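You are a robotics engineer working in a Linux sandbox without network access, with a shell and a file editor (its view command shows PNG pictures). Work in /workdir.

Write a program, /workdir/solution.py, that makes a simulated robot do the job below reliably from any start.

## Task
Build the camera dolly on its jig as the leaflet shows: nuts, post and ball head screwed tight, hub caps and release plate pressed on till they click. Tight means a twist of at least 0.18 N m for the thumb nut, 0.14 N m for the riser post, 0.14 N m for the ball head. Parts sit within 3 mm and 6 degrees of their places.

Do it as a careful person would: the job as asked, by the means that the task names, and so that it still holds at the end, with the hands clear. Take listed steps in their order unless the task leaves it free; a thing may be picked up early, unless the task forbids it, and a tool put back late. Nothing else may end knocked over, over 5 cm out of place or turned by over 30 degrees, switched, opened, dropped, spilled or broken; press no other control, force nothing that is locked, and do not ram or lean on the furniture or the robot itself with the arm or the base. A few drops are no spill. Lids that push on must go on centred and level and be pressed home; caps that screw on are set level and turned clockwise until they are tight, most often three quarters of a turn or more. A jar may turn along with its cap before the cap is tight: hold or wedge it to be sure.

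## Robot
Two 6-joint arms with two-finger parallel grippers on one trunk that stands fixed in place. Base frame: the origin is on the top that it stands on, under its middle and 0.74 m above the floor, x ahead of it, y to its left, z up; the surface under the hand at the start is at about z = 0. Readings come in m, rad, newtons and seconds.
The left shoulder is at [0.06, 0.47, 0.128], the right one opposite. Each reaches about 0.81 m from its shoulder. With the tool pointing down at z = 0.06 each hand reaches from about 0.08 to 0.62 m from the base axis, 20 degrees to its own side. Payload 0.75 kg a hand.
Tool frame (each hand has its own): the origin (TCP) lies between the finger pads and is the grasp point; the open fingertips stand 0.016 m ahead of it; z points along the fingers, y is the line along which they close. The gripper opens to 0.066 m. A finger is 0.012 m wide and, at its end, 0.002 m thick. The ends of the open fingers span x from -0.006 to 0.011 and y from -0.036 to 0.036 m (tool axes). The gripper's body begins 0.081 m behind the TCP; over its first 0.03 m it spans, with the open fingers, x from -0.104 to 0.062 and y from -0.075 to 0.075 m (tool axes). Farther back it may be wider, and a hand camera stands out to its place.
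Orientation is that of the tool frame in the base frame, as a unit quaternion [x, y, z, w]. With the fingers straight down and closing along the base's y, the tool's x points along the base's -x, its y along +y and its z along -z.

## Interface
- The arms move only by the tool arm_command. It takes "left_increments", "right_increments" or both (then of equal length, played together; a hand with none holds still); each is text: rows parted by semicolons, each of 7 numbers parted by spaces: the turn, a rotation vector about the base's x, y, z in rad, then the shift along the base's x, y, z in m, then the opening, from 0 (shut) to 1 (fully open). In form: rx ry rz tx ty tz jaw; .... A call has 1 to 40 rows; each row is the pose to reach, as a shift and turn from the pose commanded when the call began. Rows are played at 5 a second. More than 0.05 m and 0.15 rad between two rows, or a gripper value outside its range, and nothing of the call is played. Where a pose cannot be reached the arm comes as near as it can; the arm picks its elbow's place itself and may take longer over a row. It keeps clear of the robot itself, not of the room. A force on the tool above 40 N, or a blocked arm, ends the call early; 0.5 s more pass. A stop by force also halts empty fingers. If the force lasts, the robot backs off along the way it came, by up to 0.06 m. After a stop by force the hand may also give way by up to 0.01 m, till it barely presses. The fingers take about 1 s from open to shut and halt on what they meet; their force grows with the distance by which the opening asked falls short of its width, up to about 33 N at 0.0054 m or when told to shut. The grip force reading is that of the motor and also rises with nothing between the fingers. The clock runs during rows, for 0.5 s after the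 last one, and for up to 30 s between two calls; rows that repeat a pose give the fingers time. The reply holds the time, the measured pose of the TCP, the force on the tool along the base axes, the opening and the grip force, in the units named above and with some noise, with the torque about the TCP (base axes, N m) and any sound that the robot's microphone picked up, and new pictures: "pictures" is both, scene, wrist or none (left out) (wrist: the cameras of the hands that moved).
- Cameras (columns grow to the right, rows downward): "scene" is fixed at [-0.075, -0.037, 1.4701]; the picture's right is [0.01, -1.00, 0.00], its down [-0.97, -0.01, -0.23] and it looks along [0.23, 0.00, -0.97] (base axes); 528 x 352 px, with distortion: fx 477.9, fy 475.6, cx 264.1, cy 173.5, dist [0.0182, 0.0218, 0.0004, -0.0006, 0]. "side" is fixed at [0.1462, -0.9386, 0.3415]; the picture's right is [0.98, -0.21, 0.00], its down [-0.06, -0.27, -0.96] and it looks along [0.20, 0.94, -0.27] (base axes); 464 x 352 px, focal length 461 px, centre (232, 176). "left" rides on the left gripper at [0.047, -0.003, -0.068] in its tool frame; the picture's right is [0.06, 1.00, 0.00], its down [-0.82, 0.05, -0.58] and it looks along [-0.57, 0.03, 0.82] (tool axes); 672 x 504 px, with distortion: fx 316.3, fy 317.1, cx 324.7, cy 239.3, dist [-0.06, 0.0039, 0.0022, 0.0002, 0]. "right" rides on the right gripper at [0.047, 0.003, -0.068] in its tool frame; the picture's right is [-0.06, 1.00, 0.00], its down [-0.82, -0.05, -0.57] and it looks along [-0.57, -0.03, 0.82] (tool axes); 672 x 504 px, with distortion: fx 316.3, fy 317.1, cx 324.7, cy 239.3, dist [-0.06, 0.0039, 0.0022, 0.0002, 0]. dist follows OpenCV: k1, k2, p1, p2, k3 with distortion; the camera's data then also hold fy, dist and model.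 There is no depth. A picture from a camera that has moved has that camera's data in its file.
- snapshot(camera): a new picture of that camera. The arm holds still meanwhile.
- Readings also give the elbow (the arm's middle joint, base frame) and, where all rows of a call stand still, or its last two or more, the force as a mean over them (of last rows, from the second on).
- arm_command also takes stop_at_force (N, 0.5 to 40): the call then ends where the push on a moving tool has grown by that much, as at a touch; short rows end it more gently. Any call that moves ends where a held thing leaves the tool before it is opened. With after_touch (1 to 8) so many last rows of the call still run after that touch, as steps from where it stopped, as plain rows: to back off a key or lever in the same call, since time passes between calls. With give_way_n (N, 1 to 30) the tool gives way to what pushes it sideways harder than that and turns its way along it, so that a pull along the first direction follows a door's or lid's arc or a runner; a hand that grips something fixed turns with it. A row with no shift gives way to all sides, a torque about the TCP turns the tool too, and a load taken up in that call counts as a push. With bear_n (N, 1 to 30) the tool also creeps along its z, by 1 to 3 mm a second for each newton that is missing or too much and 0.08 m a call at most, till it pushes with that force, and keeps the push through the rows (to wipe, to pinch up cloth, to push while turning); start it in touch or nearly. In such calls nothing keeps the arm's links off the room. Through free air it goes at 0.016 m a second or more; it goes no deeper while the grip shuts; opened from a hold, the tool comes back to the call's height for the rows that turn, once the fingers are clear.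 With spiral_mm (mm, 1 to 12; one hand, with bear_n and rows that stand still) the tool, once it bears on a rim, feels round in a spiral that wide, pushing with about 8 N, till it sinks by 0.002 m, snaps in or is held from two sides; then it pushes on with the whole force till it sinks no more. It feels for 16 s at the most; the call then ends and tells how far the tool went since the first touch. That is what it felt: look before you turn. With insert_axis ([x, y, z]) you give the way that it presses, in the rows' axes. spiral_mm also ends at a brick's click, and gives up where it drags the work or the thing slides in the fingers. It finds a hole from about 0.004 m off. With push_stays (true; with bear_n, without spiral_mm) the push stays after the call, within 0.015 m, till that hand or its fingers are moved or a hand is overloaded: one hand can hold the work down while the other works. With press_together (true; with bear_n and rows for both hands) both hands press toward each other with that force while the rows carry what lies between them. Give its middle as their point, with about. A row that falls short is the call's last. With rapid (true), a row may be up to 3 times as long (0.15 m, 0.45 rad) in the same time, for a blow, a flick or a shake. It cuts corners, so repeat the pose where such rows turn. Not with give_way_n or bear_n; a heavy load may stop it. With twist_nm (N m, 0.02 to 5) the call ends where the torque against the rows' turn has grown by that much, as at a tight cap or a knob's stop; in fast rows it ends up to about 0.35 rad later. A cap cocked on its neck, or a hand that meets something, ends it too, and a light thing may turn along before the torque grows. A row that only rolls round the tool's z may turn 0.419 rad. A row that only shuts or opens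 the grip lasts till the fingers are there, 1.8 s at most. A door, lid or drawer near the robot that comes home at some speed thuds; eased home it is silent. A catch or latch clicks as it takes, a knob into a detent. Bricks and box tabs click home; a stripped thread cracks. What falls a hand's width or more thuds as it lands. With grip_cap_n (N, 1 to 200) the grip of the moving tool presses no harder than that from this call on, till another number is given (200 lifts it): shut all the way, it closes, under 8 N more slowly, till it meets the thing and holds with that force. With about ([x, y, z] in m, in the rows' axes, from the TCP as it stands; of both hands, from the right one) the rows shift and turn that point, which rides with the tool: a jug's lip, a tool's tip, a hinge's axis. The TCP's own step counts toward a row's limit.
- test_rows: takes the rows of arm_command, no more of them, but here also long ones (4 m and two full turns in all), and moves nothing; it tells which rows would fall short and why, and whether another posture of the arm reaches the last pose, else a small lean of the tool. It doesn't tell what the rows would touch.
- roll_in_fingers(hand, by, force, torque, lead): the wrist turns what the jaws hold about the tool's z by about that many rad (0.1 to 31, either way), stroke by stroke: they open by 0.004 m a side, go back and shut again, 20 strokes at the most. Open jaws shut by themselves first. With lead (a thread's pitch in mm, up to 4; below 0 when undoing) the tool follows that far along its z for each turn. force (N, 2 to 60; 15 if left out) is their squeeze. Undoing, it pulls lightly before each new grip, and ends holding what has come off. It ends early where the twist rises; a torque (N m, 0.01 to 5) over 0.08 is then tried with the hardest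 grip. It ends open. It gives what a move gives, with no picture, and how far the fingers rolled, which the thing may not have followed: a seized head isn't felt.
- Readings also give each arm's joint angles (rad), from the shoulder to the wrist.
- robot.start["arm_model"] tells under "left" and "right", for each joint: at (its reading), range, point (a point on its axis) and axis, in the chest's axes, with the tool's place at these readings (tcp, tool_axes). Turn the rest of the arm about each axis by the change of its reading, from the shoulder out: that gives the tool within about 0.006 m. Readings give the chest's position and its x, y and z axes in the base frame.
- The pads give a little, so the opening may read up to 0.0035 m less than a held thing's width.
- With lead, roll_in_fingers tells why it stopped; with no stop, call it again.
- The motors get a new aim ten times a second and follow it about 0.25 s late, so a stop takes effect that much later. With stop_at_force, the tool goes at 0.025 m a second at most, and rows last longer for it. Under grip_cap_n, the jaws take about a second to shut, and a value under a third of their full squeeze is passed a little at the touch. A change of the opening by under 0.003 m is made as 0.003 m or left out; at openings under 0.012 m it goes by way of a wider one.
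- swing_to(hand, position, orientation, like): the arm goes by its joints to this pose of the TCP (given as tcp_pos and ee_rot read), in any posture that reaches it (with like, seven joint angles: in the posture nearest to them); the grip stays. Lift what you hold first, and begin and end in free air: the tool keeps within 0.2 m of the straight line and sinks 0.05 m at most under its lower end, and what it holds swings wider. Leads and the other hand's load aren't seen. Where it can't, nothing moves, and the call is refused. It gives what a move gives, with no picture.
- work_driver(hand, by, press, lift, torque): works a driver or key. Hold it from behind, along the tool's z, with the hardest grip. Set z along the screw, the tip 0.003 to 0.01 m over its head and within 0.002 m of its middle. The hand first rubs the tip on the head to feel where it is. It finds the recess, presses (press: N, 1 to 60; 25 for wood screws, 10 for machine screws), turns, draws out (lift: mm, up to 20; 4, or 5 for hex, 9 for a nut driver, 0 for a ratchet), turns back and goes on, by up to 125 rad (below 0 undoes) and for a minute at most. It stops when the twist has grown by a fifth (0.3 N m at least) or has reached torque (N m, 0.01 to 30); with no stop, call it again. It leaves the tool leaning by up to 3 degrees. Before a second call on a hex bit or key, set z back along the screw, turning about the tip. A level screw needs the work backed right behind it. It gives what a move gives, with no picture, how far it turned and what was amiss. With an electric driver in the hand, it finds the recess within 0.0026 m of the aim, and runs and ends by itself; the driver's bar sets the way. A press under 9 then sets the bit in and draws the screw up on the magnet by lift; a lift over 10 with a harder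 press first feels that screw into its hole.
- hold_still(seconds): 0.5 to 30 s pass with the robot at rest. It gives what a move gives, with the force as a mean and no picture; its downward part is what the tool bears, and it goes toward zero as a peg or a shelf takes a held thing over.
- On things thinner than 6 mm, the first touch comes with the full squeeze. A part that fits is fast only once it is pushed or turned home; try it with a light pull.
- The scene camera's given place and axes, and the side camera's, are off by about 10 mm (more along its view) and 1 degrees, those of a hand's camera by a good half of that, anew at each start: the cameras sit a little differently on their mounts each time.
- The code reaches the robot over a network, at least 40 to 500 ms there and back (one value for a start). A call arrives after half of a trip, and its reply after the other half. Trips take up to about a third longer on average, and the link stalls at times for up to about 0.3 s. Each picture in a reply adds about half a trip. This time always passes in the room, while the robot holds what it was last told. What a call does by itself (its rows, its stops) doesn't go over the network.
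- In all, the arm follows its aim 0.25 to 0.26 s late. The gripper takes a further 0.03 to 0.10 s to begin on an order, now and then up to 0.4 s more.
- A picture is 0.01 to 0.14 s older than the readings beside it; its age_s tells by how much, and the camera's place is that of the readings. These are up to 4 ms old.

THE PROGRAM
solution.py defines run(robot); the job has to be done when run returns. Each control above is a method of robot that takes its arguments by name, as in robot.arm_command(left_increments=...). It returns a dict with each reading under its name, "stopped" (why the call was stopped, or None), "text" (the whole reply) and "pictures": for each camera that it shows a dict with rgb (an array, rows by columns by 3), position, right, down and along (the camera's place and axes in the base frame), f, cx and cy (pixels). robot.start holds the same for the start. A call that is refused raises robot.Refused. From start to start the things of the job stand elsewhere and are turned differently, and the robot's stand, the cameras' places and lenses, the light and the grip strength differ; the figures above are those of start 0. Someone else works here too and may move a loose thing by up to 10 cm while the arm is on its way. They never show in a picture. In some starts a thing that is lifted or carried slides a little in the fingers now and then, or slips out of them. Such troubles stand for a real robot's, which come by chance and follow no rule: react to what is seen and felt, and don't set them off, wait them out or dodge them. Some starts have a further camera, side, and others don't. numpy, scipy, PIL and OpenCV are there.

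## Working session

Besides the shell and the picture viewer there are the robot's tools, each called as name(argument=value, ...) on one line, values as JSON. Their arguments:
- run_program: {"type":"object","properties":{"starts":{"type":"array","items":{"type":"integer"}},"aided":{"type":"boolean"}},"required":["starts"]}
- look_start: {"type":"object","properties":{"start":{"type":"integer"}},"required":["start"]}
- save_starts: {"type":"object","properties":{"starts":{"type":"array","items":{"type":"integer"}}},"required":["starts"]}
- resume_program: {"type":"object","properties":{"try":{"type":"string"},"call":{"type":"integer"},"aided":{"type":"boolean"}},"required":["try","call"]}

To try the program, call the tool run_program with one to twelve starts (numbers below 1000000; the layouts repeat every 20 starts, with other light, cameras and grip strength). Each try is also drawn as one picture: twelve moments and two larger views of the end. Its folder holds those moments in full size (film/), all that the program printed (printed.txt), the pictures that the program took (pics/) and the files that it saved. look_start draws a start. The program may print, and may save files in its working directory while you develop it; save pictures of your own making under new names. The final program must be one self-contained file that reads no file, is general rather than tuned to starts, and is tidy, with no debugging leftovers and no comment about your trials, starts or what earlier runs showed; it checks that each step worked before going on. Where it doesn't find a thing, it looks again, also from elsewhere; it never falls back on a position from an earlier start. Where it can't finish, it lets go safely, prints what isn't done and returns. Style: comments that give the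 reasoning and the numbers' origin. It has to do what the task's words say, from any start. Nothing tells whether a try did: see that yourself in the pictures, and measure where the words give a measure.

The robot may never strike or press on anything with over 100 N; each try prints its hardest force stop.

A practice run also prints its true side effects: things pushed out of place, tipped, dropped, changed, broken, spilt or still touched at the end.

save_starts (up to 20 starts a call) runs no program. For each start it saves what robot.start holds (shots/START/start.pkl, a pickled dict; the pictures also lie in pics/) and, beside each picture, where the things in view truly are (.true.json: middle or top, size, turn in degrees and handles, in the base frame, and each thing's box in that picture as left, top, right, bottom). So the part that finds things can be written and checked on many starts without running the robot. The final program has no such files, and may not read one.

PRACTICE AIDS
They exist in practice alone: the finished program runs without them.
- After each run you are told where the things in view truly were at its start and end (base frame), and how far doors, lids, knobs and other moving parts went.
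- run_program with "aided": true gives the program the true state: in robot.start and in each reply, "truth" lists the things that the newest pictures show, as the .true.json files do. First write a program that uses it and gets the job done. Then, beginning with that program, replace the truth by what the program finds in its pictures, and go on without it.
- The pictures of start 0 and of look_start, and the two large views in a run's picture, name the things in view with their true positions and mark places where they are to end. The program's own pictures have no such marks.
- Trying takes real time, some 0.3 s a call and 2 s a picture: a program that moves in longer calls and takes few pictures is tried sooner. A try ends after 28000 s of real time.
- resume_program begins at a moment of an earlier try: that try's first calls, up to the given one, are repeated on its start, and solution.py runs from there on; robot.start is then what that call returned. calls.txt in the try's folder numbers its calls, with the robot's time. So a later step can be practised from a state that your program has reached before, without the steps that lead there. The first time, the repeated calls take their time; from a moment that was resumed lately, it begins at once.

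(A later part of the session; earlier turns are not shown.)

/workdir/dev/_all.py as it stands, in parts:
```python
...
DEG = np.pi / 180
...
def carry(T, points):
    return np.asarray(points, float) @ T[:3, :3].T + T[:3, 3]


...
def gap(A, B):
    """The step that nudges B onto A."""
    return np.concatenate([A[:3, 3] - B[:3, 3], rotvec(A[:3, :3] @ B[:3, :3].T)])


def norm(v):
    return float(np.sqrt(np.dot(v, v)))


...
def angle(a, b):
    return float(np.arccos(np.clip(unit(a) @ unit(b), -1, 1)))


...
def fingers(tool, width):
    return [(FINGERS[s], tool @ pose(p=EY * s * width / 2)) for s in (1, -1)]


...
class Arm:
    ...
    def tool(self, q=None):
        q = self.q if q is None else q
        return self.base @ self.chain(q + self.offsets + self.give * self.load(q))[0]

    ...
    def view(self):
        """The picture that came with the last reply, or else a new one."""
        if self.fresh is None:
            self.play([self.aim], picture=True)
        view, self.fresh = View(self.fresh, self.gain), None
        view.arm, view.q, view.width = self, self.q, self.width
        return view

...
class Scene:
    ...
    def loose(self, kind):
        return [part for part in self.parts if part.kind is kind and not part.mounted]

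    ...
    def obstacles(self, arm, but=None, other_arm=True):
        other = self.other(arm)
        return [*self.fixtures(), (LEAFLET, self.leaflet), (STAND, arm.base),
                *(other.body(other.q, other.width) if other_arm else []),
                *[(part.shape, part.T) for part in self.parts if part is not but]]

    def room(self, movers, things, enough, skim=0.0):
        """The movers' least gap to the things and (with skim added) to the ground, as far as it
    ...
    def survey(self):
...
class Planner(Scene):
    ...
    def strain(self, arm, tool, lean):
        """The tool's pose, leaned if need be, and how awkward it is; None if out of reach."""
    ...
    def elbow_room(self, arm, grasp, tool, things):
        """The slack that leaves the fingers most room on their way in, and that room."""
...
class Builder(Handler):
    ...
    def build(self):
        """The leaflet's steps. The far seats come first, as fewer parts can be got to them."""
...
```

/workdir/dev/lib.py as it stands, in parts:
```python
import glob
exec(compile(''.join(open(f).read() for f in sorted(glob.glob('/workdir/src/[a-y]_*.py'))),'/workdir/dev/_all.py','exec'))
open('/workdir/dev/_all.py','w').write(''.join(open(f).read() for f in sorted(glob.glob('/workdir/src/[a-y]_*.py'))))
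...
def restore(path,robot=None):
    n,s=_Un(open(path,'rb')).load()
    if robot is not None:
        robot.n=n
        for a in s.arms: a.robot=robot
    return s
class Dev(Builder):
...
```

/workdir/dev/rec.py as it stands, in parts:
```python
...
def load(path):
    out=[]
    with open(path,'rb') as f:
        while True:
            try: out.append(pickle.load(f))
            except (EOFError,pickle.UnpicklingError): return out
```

```bash
cd /workdir/runs; for s in 18 2 14 7 10; do echo "== $s"; awk '/plan hub/{f=1} f' 019_start$s/trace.txt | grep "pushed\|stirred\|braced\|press \|stop\|heard" | sed 's/  */ /g; s/\[ /[/g; s/\(\.[0-9]\)[0-9]\b/\1/g; s/^\[\([0-9]*\) [0-9]*\]/\1/; s/False//' | awk '/press/{print $1,substr($3,1,1),$4,$5,$6,$7"]",$11,$12,$13,$14; next}{print}' | cut -c1-100 | paste -sd'|' | cut -c1-1700; done
```

```text
== 18
134 pushed to 5.5 [-1.1 -1.4 7.5] 0.2 [-8.7 9.9 0.6]|135 pushed to 1.1 [-0.9 -1.7 6.6] 0.5 [-13.5 16.4 1.8]|136 stirred to 2.1 [-1.3 -0.6 1.7] 0.4 [-7.2 7.3 -0.7]|138 braced [2.0 -1.1 -0.2 -1.0 -1.2 -8.7] [-5.6 -8.6 1.0]|139 l 12 [0.6 -0.7 -0.6] [-0.1 13.3 5.5] w|139 r 12 [1.0 0.1 0.6] [0.3 -12.3 -0.4] w|140 ['heard: snap']|140 ['heard: snap']|140 l 19 [0.5 -2.1 -0.7] [-4.3 25.6 3.5] True|140 r 19 [1.6 -0.1 0.7] [4.0 -19.2 0.3] True|151 pushed to 5.5 [0.8 -0.2 5.6] 0.4 [-6.0 -6.0 -0.8]|152 pushed to 0.0 [0.9 -1.0 2.1] 0.4 [-6.9 -7.8 -1.7]|154 braced [2.5 0.7 -0.3 -6.4 -4.1 6.9] [-6.1 9.0 0.1]|155 r 12 [0.5 0.7 0.1] [-1.9 -13.7 1.4] w|155 l 12 [1.3 -0.0 0.8] [2.0 12.3 -0.1] w|156 ['heard: snap']|156 ['heard: snap']|156 r 19 [0.3 1.5 0.1] [-5.0 -23.0 -1.6] True|156 l 19 [3.6 -0.0 1.5] [0.6 20.8 -2.0] True
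== 2
150 pushed to 5.5 [-1.0 -1.4 10.4] 0.3 [-12.8 15.9 2.9]|151 stirred to 5.5 [-1.2 -0.7 9.5] 0.6 [-12.7 15.2 3.4]|152 stirred to 5.0 [-1.9 0.3 4.4] 0.4 [-7.2 6.8 -1.4]|154 braced [0.4 1.2 0.2 2.8 1.2 -3.1] [-5.0 -4.6 1.1]|155 l 12 [0.7 -1.0 0.0] [0.6 10.4 -0.7] w|155 r 12 [0.0 0.8 0.9] [0.0 -12.0 0.4] w|156 ['heard: snap']|156 ['heard: snap']|156 l 19 [0.8 -2.7 -0.7] [-1.5 22.6 7.0] True|156 r 19 [0.4 0.7 1.0] [-2.6 -22.7 -1.3] True|167 pushed to 5.5 [0.9 -0.7 5.9] 0.3 [-6.3 -4.3 -0.6]|168 pushed to 0.0 [1.1 -1.7 0.9] 0.4 [-6.7 -8.5 -0.8]|170 braced [4.3 2.2 -0.0 -2.3 -8.0 3.4] [-6.9 9.5 1.0]|171 r 12 [0.3 0.7 0.0] [-4.7 -17.4 2.4] w|171 l 12 [0.1 -0.2 0.1] [-2.4 14.9 -2.4] w|172 r 19 [0.3 1.0 0.0] [-6.9 -26.2 2.8] w|172 l 19 [0.4 -0.2 0.3] [-1.6 22.1 0.0] w|173 ['heard: snap']|173 ['heard: snap']|173 r 26 [0.3 2.3 0.1] [-9.9 -35.8 0.2] True|173 l 26 [0.4 -0.2 0.3] [-6.4 33.7 -1.6] True
== 14
128 pushed to 5.5 [-1.0 -2.5 9.8] 0.2 [-6.3 9.7 1.0]|129 stirred to 5.3 [-0.6 -0.9 5.2] 0.3 [-6.1 5.6 -2.3]|130 pushed to 0.0 [-0.4 -1.5 1.5] 0.3 [-6.0 7.9 -2.0]|132 braced [2.8 -0.9 -0.0 -0.3 -6.6 -5.4] [-5.0 -9.6 1.4]|133 l 12 [0.5 -0.5 0.0] [-1.2 15.4 3.2] w|133 r 12 [1.2 -0.0 0.6] [0.6 -11.7 -2.9] w|134 ['heard: snap']|134 ['heard: snap']|134 l 19 [0.3 -1.6 -0.1] [-5.3 26.3 0.0] True|134 r 19 [1.8 -0.0 0.7] [-2.3 -21.5 -2.8] True|145 pushed to 5.5 [-0.0 -2.8 7.6] 0.5 [-6.3 -11.0 0.5]|146 pushed to 1.2 [-1.9 -5.0 7.7] 1.0 [-7.9 -15.0 1.5]|147 stirred to 3.2 [-6.9 -5.9 5.6] 0.6 [9.3 6.8 -4.1]|148 pushed to 0.0 [-7.0 -7.2 4.1] 0.7 [-3.5 -8.8 -2.0]|150 braced [2.9 1.8 0.3 1.9 -0.3 4.6] [-6.0 9.3 1.8]|151 r 12 [0.3 1.9 0.4] [-1.9 -15.7 -1.8] w|151 l 12 [0.2 -0.3 0.2] [0.7 12.0 -2.2] w|152 r 19 [0.6 2.2 0.3] [-6.1 -25.5 0.9] w|152 l 19 [0.0 -0.4 0.4] [0.5 19.5 0.1] w|153 r 26 [-0.2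 8.2 1.7] [-6.6 -31.6 -1.7] w|153 l 26 [-1.3 -1.3 0.6] [-1.5 28.7 -0.6] w|154 stop stopped in row 3 (right hand): the force on the tool passed its limit at 47 N (the readings|155 stop stopped in row 3 (right hand): the force on the tool passed its limit at 47 N (the readings|156 r 32 [-0.0 8.2 1.0] [-3.0 -0.9 -3.8] w|156 l 33 [-0.7 -0.4 0.9] [2.0 -0.1 0.0] w
== 7
140 pushed to 5.5 [-0.6 -2.3 8.5] 0.3 [-6.9 8.1 0.5]|141 stirred to 4.0 [1.0 -2.1 8.1] 0.2 [-4.1 6.1 -0.5]|142 stirred to 3.6 [3.0 -2.4 8.1] 0.5 [-2.1 5.4 -1.7]|145 pushed to 5.5 [-2.5 -0.1 6.8] 0.4 [-6.1 6.3 0.3]|146 pushed to 0.3 [-3.2 0.1 0.8] 0.3 [-6.6 5.2 0.1]|148 braced [1.0 -1.7 -1.2 1.2 0.0 -1.0] [-5.6 -10.4 0.1]|149 l 12 [0.0 -0.6 -0.0] [-1.0 13.5 1.9] w|149 r 12 [1.6 0.4 0.3] [3.5 -9.4 0.1] w|150 ['heard: snap']|150 ['heard: snap']|150 l 19 [-0.6 -1.5 0.2] [-3.3 23.2 -0.6] True|150 r 19 [3.6 0.4 1.1] [1.6 -19.8 -0.3] True|161 pushed to 5.5 [1.2 0.1 8.3] 0.4 [-5.8 -8.3 -2.0]|162 stirred to 3.8 [0.8 0.2 3.9] 0.3 [8.1 8.8 0.4]|164 braced [-0.1 -0.9 1.3 -2.1 0.8 8.6] [-4.8 5.3 0.9]|165 r 12 [0.8 1.5 0.5] [2.7 -10.4 0.9] w|165 l 12 [0.1 0.3 0.1] [2.2 12.9 -0.2] w|166 ['heard: snap']|166 ['heard: snap']|166 r 19 [1.6 2.9 0.5] [-3.0 -25.2 -0.1] True|166 l 19 [0.4 0.5 0.4] [1.8 21.6 0.1] True
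== 10
140 pushed to 5.5 [-1.0 0.0 5.3] 0.3 [-4.7 5.8 -1.0]|141 pushed to 0.0 [-0.6 -0.6 1.6] 0.2 [-5.9 9.0 -1.2]|143 braced [4.0 -0.4 0.5 0.5 1.7 -6.4] [-4.2 -10.8 1.2]|144 l 12 [0.9 -0.0 -0.0] [-3.8 18.0 0.7] w|144 r 12 [2.4 -0.0 1.6] [1.0 -14.8 0.0] w|145 ['heard: snap']|145 ['heard: snap']|145 l 19 [0.8 -1.3 -0.0] [-5.7 26.2 3.4] True|145 r 19 [2.6 -0.0 1.8] [-1.0 -23.8 -1.2] True|156 pushed to 5.5 [1.2 -0.0 5.0] 0.1 [-4.7 -6.0 -1.4]|157 pushed to 0.0 [1.1 -0.4 0.6] 0.1 [-5.5 -8.1 -0.8]|159 braced [2.5 1.4 -0.6 -0.3 -1.9 9.3] [-4.9 9.6 0.9]|160 r 12 [0.9 0.4 0.0] [-3.1 -17.0 0.8] w|160 l 12 [0.8 -0.0 0.1] [2.6 11.9 -1.4] w|161 ['heard: snap']|161 ['heard: snap']|161 r 19 [1.1 1.4 0.1] [-4.8 -25.2 0.2] True|161 l 19 [1.0 0.1 0.0] [0.1 24.1 -1.6] True
```

```bash
cd /workdir/dev; cat rec.py; head -20 rt.py sc.py os.sh; cp -r ../src ../src_019; python3 - <<'E'
from rec import load
log=load('/workdir/runs/019_start14/log.pkl')
o=[x for x in log if x[0]==144 and x[1]!='note'][0][3]
print([t for t in o['truth'] if 'cap' in t['name']][0])
E
```

```text
import pickle, time, copy
class Rec:
    """Wraps the robot and logs every call."""
    cap=1e9
    def __init__(s,robot):
        s.r=robot; s.start=robot.start; s.Refused=robot.Refused; s.f=open('log.pkl','wb'); s.n=0
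        s.put('start',{},robot.start,0)
    def put(s,name,kw,o,dt):
        pickle.dump((s.n,name,kw,o,dt,time.time()),s.f); s.f.flush(); s.n+=1; s.t=o.get('t',0)
    def note(s,**kw):
        pickle.dump((s.n,'note',kw,None,0,time.time()),s.f); s.f.flush()
    def __getattr__(s,name):
        def call(**kw):
            if s.t>s.cap: raise StopIteration
            t=time.time(); o=getattr(s.r,name)(**kw); s.put(name,kw,o,time.time()-t); return o
        return call
def load(path):
    out=[]
    with open(path,'rb') as f:
        while True:
            try: out.append(pickle.load(f))
            except (EOFError,pickle.UnpicklingError): return out
==> rt.py <==
from lib import *
import sys
log=[l for l in load(glob.glob('/workdir/runs/'+sys.argv[1]+'*/log.pkl')[0]) if l[3] is not None]
a,b=(int(x) for x in sys.argv[2:4])
for p,l in zip(log,log[1:]):
    n,name,kw,o,dt,tm=l
    if a<=n<b:
        rows=max([len(v.split(';')) for k,v in kw.items() if 'increments' in k]+[0])
        print('%d:%dr%s %.1f/%.1f'%(n,rows,'P' if o.get('pictures') else '',o['t']-p[3]['t'],dt),end=' | ')
print('\ntotal',log[-1][3]['t'],log[-1][5]-log[0][5])

==> sc.py <==
import sys,re,glob
for r in sys.argv[1:]:
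    out='';t0=None
    for l in open('/workdir/runs/%s/trace.txt'%r):
        w=l.split()
        if len(w)<3: continue
        if w[2]=='plan': kind=w[3]+' '+w[4]; k0=1
        if w[2]=='stroke':
            if k0: out+='\n %s %s:'%(w[0],kind); k0=0
            out+=' %.1f(%s%s)'%(float(w[5])-float(w[3]),w[7][1:] if w[7][0]=='0' else w[7],'S' if w[10]=='True' else ''); t0=None
        if w[2]=='tighten':
            if t0 is None: t0=float(w[3]); out+=' T'
            out+=' %.0f:%.0f'%((float(w[3])-t0)*100,float(w[7])*100)
        if w[2]=='TROUBLE' and not k0: out+=' !'+' '.join(w[-4:]); k0=1
    print(r,out)

==> os.sh <==
#!/bin/bash
# sheet of the overlays of a run
cd /workdir/dev && python - "$@" <<'PY'
import sys,glob,cv2
from cam import save,sheet
fs=sorted(glob.glob('/workdir/runs/%s*/o*.*g'%sys.argv[1])); a=int(sys.argv[2]) if len(sys.argv)>2 else 0; b=int(sys.argv[3]) if len(sys.argv)>3 else 99
print(len(fs)); save('a',sheet([cv2.imread(f)[...,::-1] for f in fs[a:b]],min(5,len(fs[a:b]))))
PY
{'name': 'hub cap', 'centre': [0.385, 0.091, 0.05], 'size': [0.016, 0.016, 0.016], 'yaw': 177.0, 'tilt': 90, 'foot_top_z': [0.042, 0.058]}
```

```bash
cd /workdir/dev; sed -i "s#'/workdir/src/\[a-y\]_\*.py'#os.environ.get('SRC','/workdir/src')+'/[a-y]_*.py'#g; 1s/.*/import glob,os/" lib.py; head -4 lib.py | cut -c1-200
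cat > rp.py <<'E'
"""replays a run's log through the program; play(run, cls, only)"""
from lib import *
import lib,sys
class Done(BaseException): pass
class Player:
    class Refused(Exception): pass
    def __init__(s,run,upto=1e9):
        s.log=[l for l in load('/workdir/runs/%s/log.pkl'%run) if l[1]!='note']; s.start=s.o=s.log[0][3]; s.n=1; s.t=0; s.upto=upto
        d=[t for t in s.start.get('truth',[]) if 'deck' in t['name']]; s.O=np.array(d[0]['centre'])*[1,1,0] if d else None
    def note(s,**k): pass
    def __getattr__(s,name):
        if name.startswith('__'): raise AttributeError
        def call(**kw):
            if s.n>=len(s.log) or s.n>s.upto: raise Done
            l=s.log[s.n]; assert l[1]==name and set(l[2])==set(kw),(s.n,l[1],name,list(kw),list(l[2]))
            s.n+=1; s.o=l[3]; s.t=s.o['t']; return s.o
        return call
    def truth(s,kind,p):
        ts=[t for t in s.o.get('truth',[]) if kind.name.split()[-1] in t['name']]
        if not ts: return None
        t=min(ts,key=lambda t:norm(t['centre']-s.O-p)); return np.array(t['centre'])-s.O,t
def play(run,cls=Dev,only=None,ck=None,upto=1e9):
    os.makedirs('/tmp/rp',exist_ok=True); os.chdir('/tmp/rp')
    r=Player(run,upto)
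    try:
        if ck: s=restore('/workdir/runs/%s/%s.ck'%(run,ck),r); s.__class__=cls
        else: s=cls(r); s.survey()
        s.r=r; s.only=only; s.count=0; s.build()
    except (Done,Trouble): pass
    return s
lib.checkpoint=lambda *a:None
E
cat > g1.py <<'E'
from rp import *
out=[]
class C(Dev):
    def look_in_hand(s,view):
        arm=view.arm; part=arm.held; T0=view.tool@arm.grip; g0=arm.grip.copy()
        f=Dev.look_in_hand(s,view); R=view.tool[:3,:3]
        t=s.r.truth(part.kind,part.middle)
        if t:
            print(run[4:],s.r.n-1,part.kind.name[-5:],arm.name[0],'prior-true',((carry(T0,part.shape.middle)-t[0])@R*1e3).round(1),'fit-true',((part.middle-t[0])@R*1e3).round(1),'turn',(gap(part.T,T0)[3:]@R/DEG).round(0),t[1]['tilt'])
        return f
for run in sys.argv[1:]:
    n=int(run.split('start')[-1])
    play(run,C,{0,2,4,5,8,9} if n in (18,2,0,14,7,10) else {12,13,14},'c00')
E
(python3 g1.py 019_start{18,2,14} > /tmp/a1 2>&1 &  python3 g1.py 019_start{7,10,17,22,3} > /tmp/a2 2>&1; wait); cat /tmp/a1 /tmp/a2 | sed 's/\.00//g; s/\(\.[0-9]\)0\b/\1/g; s/  */ /g; s/start//' | sort -k3,3 -s
```

```text
import glob,os
exec(compile(''.join(open(f).read() for f in sorted(glob.glob(os.environ.get('SRC','/workdir/src')+'/[a-y]_*.py'))),'/workdir/dev/_all.py','exec'))
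open('/workdir/dev/_all.py','w').write(''.join(open(f).read() for f in sorted(glob.glob(os.environ.get('SRC','/workdir/src')+'/[a-y]_*.py'))))
import pickle, time
18 22 axle r prior-true [ 0 -0.5 -0.1] fit-true [-0.2 -0.2 0.4] turn [ 0 -0 -0] 1
2 21 axle r prior-true [-0.5 -0.8 3.4] fit-true [-0.1 -0.4 1] turn [ 0 -0 -0] 1
14 21 axle r prior-true [0 0.2 0.8] fit-true [-0.1 0.3 0.4] turn [-1 0 0] 1
7 24 axle l prior-true [-0.6 0.2 1] fit-true [-0.3 0.2 0.6] turn [ 1 -0 0] 1
10 21 axle l prior-true [-0.5 -0.7 1.1] fit-true [-0 -0.4 0.9] turn [-0 0 -0] 1
18 34 b nut r prior-true [-0.4 -0.4 -0] fit-true [-0.9 -0.1 1.1] turn [0 1 0] 6
18 133 b cap l prior-true [-0.5 -0.2 0.3] fit-true [ 0.3 -0 -0.2] turn [ 0 -1 -0] 90
18 150 b cap r prior-true [ 0.5 -0.6 0.4] fit-true [ 0.6 -0.4 -0.4] turn [-0 -1 0] 90
2 35 b nut r prior-true [ 0.3 -0.1 -0.7] fit-true [-11.8 0.6 1.8] turn [ 2 -15 -1] 0
2 44 b nut r prior-true [ 1 -0.6 -0.4] fit-true [-0.2 -0.3 0.7] turn [0 0 0] 2
2 149 b cap l prior-true [-0.1 0.3 -0.3] fit-true [-0 0.5 -1.4] turn [-0 -2 0] 91
2 166 b cap r prior-true [-0 -0.5 -0.6] fit-true [-0.2 -0.4 -0.4] turn [-0 -1 1] 91
14 35 b nut l prior-true [ 0.4 -0.1 1.1] fit-true [-1.1 0.2 1.8] turn [ 0 -2 -0] 0
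14 127 b cap l prior-true [ 0.3 -0.7 -0.3] fit-true [ 0.2 -0.6 -0.1] turn [ 0 1 -0] 91
14 144 b cap r prior-true [ 0.8 0.4 -0.2] fit-true [ 1.8 1.1 -3.2] turn [ 0 -4 -0] 91
7 38 b nut l prior-true [-0.3 -0.2 -0.2] fit-true [-0.4 -0.2 0.5] turn [-0 2 0] 0
7 139 b cap l prior-true [-0.3 0.2 0.1] fit-true [ 0.7 0.7 -2.4] turn [-0 -3 -0] 90
7 144 b cap l prior-true [ 1.1 0.8 -2.6] fit-true [ 1.2 0.9 -2.8] turn [-0 -0 0] 93
7 160 b cap r prior-true [-0.1 -0.4 -0.8] fit-true [ 0.1 -0.3 -0.9] turn [-0 -1 0] 91
10 34 b nut l prior-true [-0.1 0.5 0.9] fit-true [-0.7 0.7 1.4] turn [0 2 0] 0
10 139 b cap l prior-true [-0.1 -0.4 0.2] fit-true [-0 -0.3 -0.3] turn [-0 3 1] 94
10 155 b cap r prior-true [ 0.2 -0.3 -0.2] fit-true [ 0.8 -0 -0.6] turn [-0 -0 0] 91
17 89 head r prior-true [-0.3 -0.3 0.1] fit-true [-0.6 -0.1 0.3] turn [-1 1 -1] 1
17 97 head r prior-true [ 0.4 -0 0.5] fit-true [-0 0.3 0.4] turn [-0 -0 0] 0
22 79 head r prior-true [-0.5 -0.6 0.1] fit-true [-0.3 -0.5 -0.1] turn [-1 0 0] 1
22 87 head r prior-true [ 0.1 -0.7 0.7] fit-true [-0.3 -0.5 0.5] turn [-0 -0 0] 0
3 75 head r prior-true [-0.6 0.9 -1.6] fit-true [-0 0.6 0.1] turn [1 3 0] 3
3 83 head r prior-true [0.5 0.3 0.5] fit-true [0.2 0.2 0.2] turn [ 1 -0 -0] 1
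17 144 plate r prior-true [-0.5 -0.4 -1.8] fit-true [ 0.4 -0.6 -2.2] turn [-2 7 1] 10
17 149 plate r prior-true [-0 -0.5 -1.5] fit-true [-0.2 -0.3 -1.1] turn [-1 -1 -1] 2
17 154 plate r prior-true [ 0.4 -0.3 -1.3] fit-true [ 0.5 -0.3 -1.4] turn [-1 -1 -0] 1
17 159 plate r prior-true [-0.4 0.3 -0.6] fit-true [-0.5 0.3 -0.3] turn [ 1 -4 0] 2
17 168 plate r prior-true [-0.1 -0.1 0.1] fit-true [ 0.4 0.1 -0.4] turn [ 0 -0 1] 0
22 133 plate r prior-true [-0.9 -0.7 0.8] fit-true [-0.6 -0.6 0.1] turn [ 0 -0 0] 0
22 138 plate r prior-true [-1 -0 0] fit-true [-1 -0 -0.1] turn [-0 -1 0] 0
22 143 plate r prior-true [-0.4 -0 -0.1] fit-true [-0.3 -0 -0.1] turn [ 0 -0 0] 1
22 148 plate r prior-true [-0.4 0.4 0.1] fit-true [-0.6 0.3 0.1] turn [ 0 -1 -0] 1
22 158 plate r prior-true [-1 -0.7 -0.2] fit-true [-0.5 -0.6 -1.1] turn [ 0 -1 0] 1
22 163 plate r prior-true [-0.4 0 -1.1] fit-true [-0.3 0.1 -1.5] turn [-0 -1 0] 2
22 168 plate r prior-true [-0.4 -0.2 -1.5] fit-true [-0.4 -0.2 -1.8] turn [-0 -0 -0] 2
22 173 plate r prior-true [ 0.3 0.1 -1] fit-true [ 0.1 -0 -0.1] turn [ 0 -3 0] 4
22 181 plate r prior-true [-1.9 0 0] fit-true [-0.4 0.2 -1.1] turn [-0 -1 0] 1
22 186 plate r prior-true [ 0 0.1 -0.4] fit-true [-0 0.1 0] turn [ 0 -1 0] 1
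22 191 plate r prior-true [-0.5 -0.4 -0.3] fit-true [-0.5 -0.4 -0.5] turn [ 0 -1 -0] 1
3 149 plate r prior-true [-0 -0.3 0] fit-true [ 0.1 -0.4 -0.5] turn [-0 -0 0] 0
3 158 plate r prior-true [ 0 -0.6 -0.2] fit-true [-0 -0.4 -0.5] turn [-0 -1 -0] 0
17 21 post l prior-true [-0 -0.8 0.2] fit-true [ 1 -0.6 -1.2] turn [-0 0 0] 1
17 44 post r prior-true [ 0.2 -0.9 0.3] fit-true [-0.1 -0.7 0.3] turn [-0 0 -0] 1
22 23 post l prior-true [ 0 -0.1 -0.2] fit-true [-0.5 0.2 -0.1] turn [-0 -0 -1] 1
22 32 post r prior-true [ 0.2 -0.8 1.2] fit-true [ 0.3 -0.5 0.8] turn [ 1 0 -0] 1
3 21 post l prior-true [-0.5 0.3 0.2] fit-true [ 0.1 0.1 -0.6] turn [-0 -2 0] 0
3 30 post r prior-true [0.3 0.1 0.2] fit-true [0.3 0.4 0.4] turn [ 0 -0 0] 0
hub cap: the hub cap did not click
riser post: the riser post is not where it was
release plate: the release plate does not go on
release plate: the release plate does not go on
release plate: the release plate does not go on
release plate: the right arm was stopped: stopped in row 6 (right hand): the held thing left the tool; the commanded pose is now the measured one
release plate: the right arm was stopped: stopped in row 8 (right hand): the held thing left the tool; the commanded pose is now the measured one
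hub cap: there is no way to take hold of the hub cap
hub cap: there is no way to take hold of the hub cap
hub cap: there is no way to take hold of the hub cap
hub cap: there is no way to take hold of the hub cap
hub cap: there is no way to take hold of the hub cap
hub cap: there is no way to take hold of the hub cap
hub cap: there is no way to take hold of the hub cap
18 102 wheel l prior-true [-0.6 -0.1 0.6] fit-true [ 0.3 0.2 -0.4] turn [-0 0 -0] 90
18 117 wheel r prior-true [ 0.2 0.2 -0.1] fit-true [ 0.4 0.5 -0.4] turn [ 0 0 -0] 90
2 111 wheel l prior-true [-0.6 -0.1 0.2] fit-true [-0.3 0.2 -0.2] turn [-0 -0 -0] 90
wheel: the wheel is not home
2 135 wheel r prior-true [-0.9 0.5 0.5] fit-true [ 0.1 0.6 -0] turn [-0 0 -0] 90
14 96 wheel l prior-true [-1.1 -0.1 0] fit-true [ 0 0.2 -0.2] turn [0 1 0] 89
14 111 wheel r prior-true [-0.2 -0 -0.1] fit-true [-0.2 0.2 -0.6] turn [ 0 -0 -0] 90
7 106 wheel l prior-true [-0.1 -0.5 -0.2] fit-true [ 0.2 -0.4 -0.7] turn [-1 0 0] 89
7 123 wheel r prior-true [-0.2 0.2 0.2] fit-true [ 0.2 0.2 -0.2] turn [-0 -0 0] 90
10 99 wheel l prior-true [-1.1 0.3 0.2] fit-true [0.4 0.4 0.1] turn [-1 2 -0] 88
10 105 wheel l prior-true [ 0.3 0.3 -0.5] fit-true [ 0.2 0.3 -0.7] turn [-1 0 -0] 83
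10 125 wheel r prior-true [ 0.4 -0.5 -0] fit-true [ 0.1 -0.3 -0.5] turn [ 0 -0 0] 90
```

```bash
cd /workdir/dev; for s in 17 22 3 15 11; do echo "== $s"; awk '/plan release/{f=1} f' ../runs/019_start$s/trace.txt | grep "pushed\|stirred\|on plate\|press \|stop\|heard\|plan\|grabbed\|on seat\|TROUBLE" | sed 's/  */ /g; s/\[ /[/g; s/\(\.[0-9]\)[0-9]\b/\1/g; s/^\[\([0-9]*\) [0-9]*\]/\1/; s/False//; s/pushed to/P/; s/stirred to/S/; s/release plate//' | cut -c1-80 | head -34 | paste -sd'|' | cut -c1-1700; done
```

```text
== 17
139 plan  0 2.0 right pick 1.9 slack 5.0 tilt 27 [-148.6 -187.8 18.2] None|142 grabbed w 38.9 of 40.0 [0.8 -0.6 0.1 -2.4 1.5 2.9] [0.8 0.9 -0.4]|145 P -0.5 [-0.7 -0.3 4.5] 0.9 [3.8 5.9 4.9]|146 S -0.5 [-0.7 -0.5 4.3] 1.0 [4.4 6.8 4.6]|147 S -0.5 [-0.6 -0.1 4.2] 0.8 [3.1 5.8 3.7]|150 P -0.5 [-0.2 -0.9 3.4] 0.4 [-0.4 -1.6 12.8]|151 S -1.0 [-0.3 -0.1 3.9] 0.6 [3.3 5.5 4.7]|152 S -0.6 [0.1 -0.1 4.1] 0.8 [2.4 3.1 1.6]|155 P -0.5 [-1.1 -1.2 5.0] 0.7 [1.5 0.6 16.0]|156 S -0.5 [-0.1 -0.0 4.5] 0.7 [2.4 4.2 5.0]|157 S -0.5 [-0.2 -0.4 4.5] 0.6 [1.3 3.0 2.6]|157 TROUBLE the  does not go on|162 plan  0 0.1 right pick 0.0 slack 5.0 tilt 0 [54.9 -115.2 18.1] None|166 grabbed w 38.9 of 40.0 [-0.5 1.2 1.1 4.7 -6.9 2.2] [-0.3 0.1 -0.7]|169 P -0.5 [-0.7 0.0 2.9] 0.2 [-0.9 1.7 11.9]|171 on seat  0.7 [0.6 4.3 2.9]|172 on plate [0.8 -0.0 -1.2 2.1 -2.1 -5.2] [-0.8 -1.1 9.7] |173 press right 12 [-0.0 -0.0 -0.1 0.2 -0.1 0.0] [2.8 3.7 13.7]  w 17.7|174 press right 19 [-0.1 -0.3 -0.3 -0.4 -0.7 0.4] [-1.5 -1.2 14.4]  w 17.7|175 ['heard: snap']|175 press right 26 [-0.5 -0.4 -1.1 -1.5 1.1 0.4] [-0.3 2.8 19.7] True w 17.7
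== 22
128 plan  0 -2.8 right pick 0.1 slack 5.0 tilt 0 [-115.4 -81.5 18.3] None|131 grabbed w 38.7 of 40.0 [0.6 0.6 0.6 1.9 -4.0 -3.9] [-1.1 -3.1 -0.3]|134 P -0.5 [-0.1 -0.4 3.1] 0.2 [6.8 10.4 4.8]|135 S -1.4 [0.0 -0.3 3.0] 0.4 [8.8 10.7 4.6]|136 S -1.5 [-0.8 -0.6 3.0] 0.5 [7.1 10.9 5.3]|139 P -0.5 [-0.1 -0.7 3.3] 0.3 [6.8 9.5 5.2]|140 S -1.2 [0.5 -0.2 3.2] 0.6 [1.7 2.3 -1.0]|141 S -1.3 [-0.0 -1.0 3.2] 0.6 [6.2 8.9 5.0]|144 P -0.5 [0.1 -1.2 6.0] 0.8 [6.3 10.9 6.3]|145 S -0.5 [-0.1 -1.8 5.9] 0.8 [5.2 8.2 3.3]|146 S -0.5 [-0.0 -0.2 3.7] 0.5 [1.0 -0.8 -2.5]|146 TROUBLE the  does not go on|151 plan  0 0.1 right pick 0.0 slack 5.0 tilt 0 [56.1 -115.1 18.2] None|156 grabbed w 38.7 of 40.0 [1.4 0.9 1.2 6.8 -2.1 4.4] [0.0 0.7 -1.1]|159 P -0.5 [-0.1 -0.1 5.0] 0.5 [7.0 9.9 4.9]|160 S -0.5 [0.0 -0.3 4.2] 0.7 [6.8 10.0 4.9]|161 S -0.5 [-0.0 -0.7 4.3] 0.4 [7.9 10.5 6.2]|164 P -0.5 [0.1 -0.3 4.9] 0.6 [7.2 8.5 4.8]|165 S -0.5 [0.2 -0.3 4.9] 0.6 [7.8 11.4 5.9]|166 S -0.5 [0.4 -0.2 4.9] 0.4 [4.6 7.7 3.1]|169 P -0.5 [0.4 -1.3 6.1] 0.6 [6.4 8.1 9.9]|170 S -0.5 [0.1 -1.7 6.1] 0.8 [6.4 10.5 6.9]|171 S -0.5 [-0.1 -0.1 4.2] 0.4 [8.0 9.6 4.8]|171 TROUBLE the  does not go on|176 plan  0 0.1 right pick 0.0 slack 5.0 tilt 0 [54.8 -114.1 18.1] None|179 grabbed w 38.7 of 40.0 [-1.3 -0.2 0.4 -1.4 3.1 -4.6] [-2.9 -2.3 -0.3]|182 P -0.5 [-0.0 -1.6 7.1] 0.8 [7.2 9.3 5.4]|183 S -0.5 [-0.0 -1.4 6.4] 0.9 [6.3 9.1 5.5]|184 S -0.5 [0.1 0.1 3.7] 0.6 [7.4 9.5 4.6]|187 P -0.5 [-0.2 -0.1 3.1] 0.4 [4.8 7.2 3.2]|188 S -1.3 [-0.2 -0.2 3.0] 0.6 [6.7 7.8 4.0]|189 S -1.4 [-0.1 -0.2 3.1] 0.5 [8.3 9.4 5.5]|192 P -0.5 [0.0 -0.2 2.6] 0.5 [1.3 2.2 6.9]|194 on seat  0.8 [0.2 3.7 2.6]
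== 3
126 plan  0 0.2 right pick 0.0 slack 5.0 tilt 0 [-74.5 -272.7 18.1] None|129 grabbed w 38.7 of 40.0 [0.4 -0.0 -0.6 -0.4 -2.4 0.3] [-1.1 -0.5 0.6]|131 ['heard: thud']|131 stop stopped in row 6 (right hand): the held thing left the tool; the comman|132 TROUBLE the right arm was stopped: stopped in row 6 (right hand): the held t|135 plan  0 2.6 right pick 2.5 slack 3.5 tilt 0 [-62.1 -257.6 18.2] None|138 grabbed w 38.7 of 40.0 [0.2 0.4 0.1 4.4 1.4 0.8] [-1.1 -0.2 0.7]|140 ['heard: thud']|140 stop stopped in row 8 (right hand): the held thing left the tool; the comman|141 TROUBLE the right arm was stopped: stopped in row 8 (right hand): the held t|144 plan  1 8.3 right pick 3.5 slack 2.0 tilt 15 [-34.1 -183.7 18.3] [105.0 -115|147 grabbed w 32.8 of 34.0 [-1.1 -0.3 -0.1 1.4 6.7 3.4] [-1.8 -0.5 -0.2]|152 plan  0 0.1 right pick 0.0 slack 5.0 tilt 0 [105.9 -115.0 18.2] None|156 grabbed w 38.7 of 40.0 [-0.1 -0.3 0.4 -1.8 2.2 -4.3] [0.8 1.9 -0.5]|159 P -0.5 [-0.1 -0.3 3.0] 0.3 [4.5 6.8 2.8]|160 S -1.5 [-0.4 -0.4 2.9] 0.5 [5.9 10.7 4.4]|162 on seat  0.8 [0.5 3.0 1.4]|163 on plate [0.5 -0.4 -0.0 5.7 -0.6 -3.6] [6.9 10.3 4.5] |164 press right 12 [-0.1 0.1 0.0 0.4 -0.1 0.3] [0.6 1.9 7.6]  w 17.9|165 press right 19 [-0.3 0.0 -0.1 0.4 -0.0 -0.5] [0.1 0.6 14.7]  w 17.8|166 ['heard: snap']|166 press right 26 [-0.3 -0.1 -0.9 -0.3 -2.3 0.1] [5.3 7.2 24.5] True w 17.8
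== 15
149 plan  0 1.7 right pick 0.0 slack 5.0 tilt 0 [-103.5 -336.1 18.2] None|153 grabbed w 38.7 of 40.0 [0.5 -0.4 0.1 3.0 -2.2 -2.6] [-0.5 0.1 -0.5]|156 P -0.5 [-0.4 -0.3 3.2] 4.5 [2.7 7.2 13.4]|157 S -1.3 [-0.6 -0.1 3.9] 4.8 [6.6 12.7 4.3]|158 S -0.6 [-0.7 0.1 4.4] 4.6 [-1.7 -3.3 -5.2]|161 P -0.5 [-0.7 -0.3 2.6] 4.1 [1.2 2.7 12.1]|163 on seat  0.8 [0.4 2.7 1.2]|164 on plate [0.3 -0.2 1.4 6.5 -5.1 8.2] [-5.8 -12.0 -1.8] |165 press right 12 [-0.1 -0.1 -0.6 -1.7 0.9 0.1] [3.4 9.1 13.9]  w 18.0|166 press right 19 [-0.4 -0.5 -1.1 -3.9 4.0 -0.0] [-1.1 -2.0 11.2]  w 17.7|167 ['heard: snap']|167 press right 26 [-0.6 -0.5 -1.6 -3.6 7.5 -0.3] [4.8 9.2 25.4] True w 17.3
== 11
136 plan  1 6.0 right pick 1.1 slack 5.0 tilt 25 [-149.5 -359.5 17.5] [-42.0 -11|140 grabbed w 38.9 of 40.0 [0.7 0.1 -0.9 -2.0 -9.6 0.7] [0.6 -3.5 0.7]|145 plan  0 0.5 left pick 0.4 slack 5.0 tilt 0 [-40.3 -114.7 18.1] None|152 grabbed w 38.9 of 40.0 [-0.5 0.5 0.0 -2.3 -3.9 6.8] [-0.3 0.8 0.8]|155 P -0.5 [-0.4 -0.1 2.6] 0.2 [0.5 -3.7 11.9]|157 on seat  0.8 [0.5 3.4 1.5]|158 on plate [-0.0 -0.4 -0.3 -5.3 -1.2 0.2] [1.8 -3.1 12.3] |159 press left 12 [-0.1 0.0 -0.0 -1.6 1.0 0.6] [3.6 -5.0 13.8]  w 18.1|160 press left 19 [-0.2 0.1 -0.2 -1.3 -0.7 -0.1] [2.5 -5.0 18.4]  w 18.1|161 press left 26 [-0.2 0.3 -0.3 -0.6 -0.3 -0.1] [0.8 -2.1 21.6]  w 18.1|162 ['heard: snap']|162 press left 33 [-0.6 0.5 -1.3 0.7 0.7 -0.4] [1.4 -1.4 27.4] True w 17.8
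```

```bash
cd /workdir/dev; grep "spot release" ../runs/019_start1/trace.txt; cat > g2.py <<'E'
from rp import *
r=Player('019_start1'); s=restore('/workdir/runs/019_start1/c02.ck',r)
p=s.loose(PLATES)[0]; print(p.T.round(4), MAT_HALF); print([t for t in r.start['truth'] if 'plate' in t['name']], r.O)
for arm in s.arms:
  for g in PLATES.grasps:
    for turn in PLATES.turns:
        tool=p.T@turn@g.T; tilt=angle(tool[:3,2],-EZ)/DEG
        if tilt>50: continue
        st=s.strain(arm,tool,4*DEG)
        if st is None: continue
        things=s.obstacles(arm,p,other_arm=False)
        print(arm.name[0],g.width,'tilt %.0f'%tilt,'strain %.1f'%st[1],np.array(s.elbow_room(arm,g,st[0],things))*1e3, 'fing %.1f hand %.1f'%(s.room(fingers(tool,g.width+4*MM),things,0.01,4*MM)*1e3,s.room([(HAND,tool)],things,0.01)*1e3))
E
python3 g2.py | head -50
```

```text
[16 70] spot release plate 0.72 [-171.10 -103.45    2.80] [ 0.08  0.18 -0.98] 1
[[ 0.76  0.63  0.17 -0.17]
 [ 0.65 -0.76 -0.09 -0.10]
 [ 0.08  0.18 -0.98  0.01]
 [ 0.00  0.00  0.00  1.00]] [0.14 0.40]
[{'name': 'release plate', 'centre': [0.143, -0.078, 0.007], 'size': [0.04, 0.034, 0.014], 'yaw': -139.0, 'tilt': 0, 'foot_top_z': [0.0, 0.015]}] [0.32 0.03 0.00]
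l 0.034 tilt 11 strain 0.2 [0.00 0.00] fing -3.2 hand 3.9
l 0.034 tilt 11 strain 0.3 [0.00 0.00] fing -3.2 hand 4.1
l 0.034 tilt 22 strain 0.8 [0.00 0.00] fing -4.6 hand -0.0
l 0.034 tilt 15 strain 0.2 [0.00 0.00] fing -3.8 hand 10.0
l 0.034 tilt 27 strain 0.3 [0.00 0.00] fing -5.1 hand -0.3
l 0.034 tilt 42 strain 0.2 [0.00 0.00] fing -6.1 hand -8.2
l 0.034 tilt 42 strain 0.3 [0.00 0.00] fing -6.1 hand -3.9
l 0.034 tilt 27 strain 0.2 [0.00 0.00] fing -5.1 hand 10.0
l 0.034 tilt 36 strain 3.3 [0.00 0.00] fing -5.7 hand -0.1
l 0.034 tilt 15 strain 0.1 [0.00 0.00] fing -3.8 hand 10.0
l 0.034 tilt 22 strain 0.9 [0.00 0.00] fing -4.6 hand -0.5
l 0.04 tilt 11 strain 0.2 [0.00 0.00] fing -1.9 hand 10.0
l 0.04 tilt 11 strain 0.4 [0.00 0.00] fing -1.9 hand -17.1
l 0.04 tilt 6 strain 1.1 [0.00 0.00] fing -1.3 hand 10.0
l 0.04 tilt 26 strain 0.2 [0.00 0.00] fing -3.2 hand -19.7
l 0.04 tilt 40 strain 0.6 [0.00 0.00] fing -4.2 hand -33.1
l 0.04 tilt 40 strain 0.5 [0.00 0.00] fing -4.2 hand -29.4
l 0.04 tilt 26 strain 0.1 [0.00 0.00] fing -3.2 hand -0.8
l 0.04 tilt 6 strain 1.2 [0.00 0.00] fing -1.3 hand 10.0
r 0.034 tilt 11 strain 0.2 [0.00 0.00] fing -3.2 hand 9.8
r 0.034 tilt 11 strain 0.1 [0.00 0.00] fing -3.2 hand 10.0
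r 0.034 tilt 22 strain 0.2 [0.00 0.00] fing -4.6 hand 8.0
r 0.034 tilt 15 strain 0.1 [0.00 0.00] fing -3.8 hand 10.0
r 0.034 tilt 36 strain 0.2 [0.00 0.00] fing -5.7 hand 8.3
r 0.034 tilt 27 strain 0.1 [0.00 0.00] fing -5.1 hand -0.3
r 0.034 tilt 42 strain 0.7 [0.00 0.00] fing -6.1 hand -8.2
r 0.034 tilt 42 strain 1.0 [0.00 0.00] fing -6.1 hand -3.9
r 0.034 tilt 27 strain 0.3 [0.00 0.00] fing -5.1 hand 10.0
r 0.034 tilt 36 strain 0.2 [0.00 0.00] fing -5.7 hand 8.3
r 0.034 tilt 15 strain 0.2 [0.00 0.00] fing -3.8 hand 10.0
r 0.034 tilt 22 strain 0.1 [0.00 0.00] fing -4.6 hand 8.3
r 0.04 tilt 11 strain 0.2 [0.00 0.00] fing -1.9 hand 10.0
r 0.04 tilt 11 strain 0.1 [0.00 0.00] fing -1.9 hand -4.0
r 0.04 tilt 6 strain 0.2 [0.00 0.00] fing -1.3 hand 10.0
r 0.04 tilt 26 strain 0.1 [0.00 0.00] fing -3.2 hand -14.0
r 0.04 tilt 20 strain 0.4 [0.00 0.00] fing -4.7 hand 10.0
r 0.04 tilt 40 strain 0.1 [0.00 0.00] fing -4.2 hand -26.6
r 0.04 tilt 35 strain 0.3 [0.00 0.00] fing -7.1 hand -4.6
r 0.04 tilt 50 strain 0.1 [0.00 0.00] fing -9.4 hand -29.5
r 0.04 tilt 50 strain 0.3 [0.00 0.00] fing -8.0 hand -7.4
r 0.04 tilt 35 strain 0.4 [0.00 0.00] fing -5.5 hand 7.7
r 0.04 tilt 40 strain 0.5 [0.00 0.00] fing -4.2 hand -20.2
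r 0.04 tilt 20 strain 0.4 [0.00 0.00] fing -2.9 hand 10.0
r 0.04 tilt 26 strain 0.3 [0.00 0.00] fing -3.2 hand 9.0
r 0.04 tilt 6 strain 0.1 [0.00 0.00] fing -1.3 hand 10.0
```

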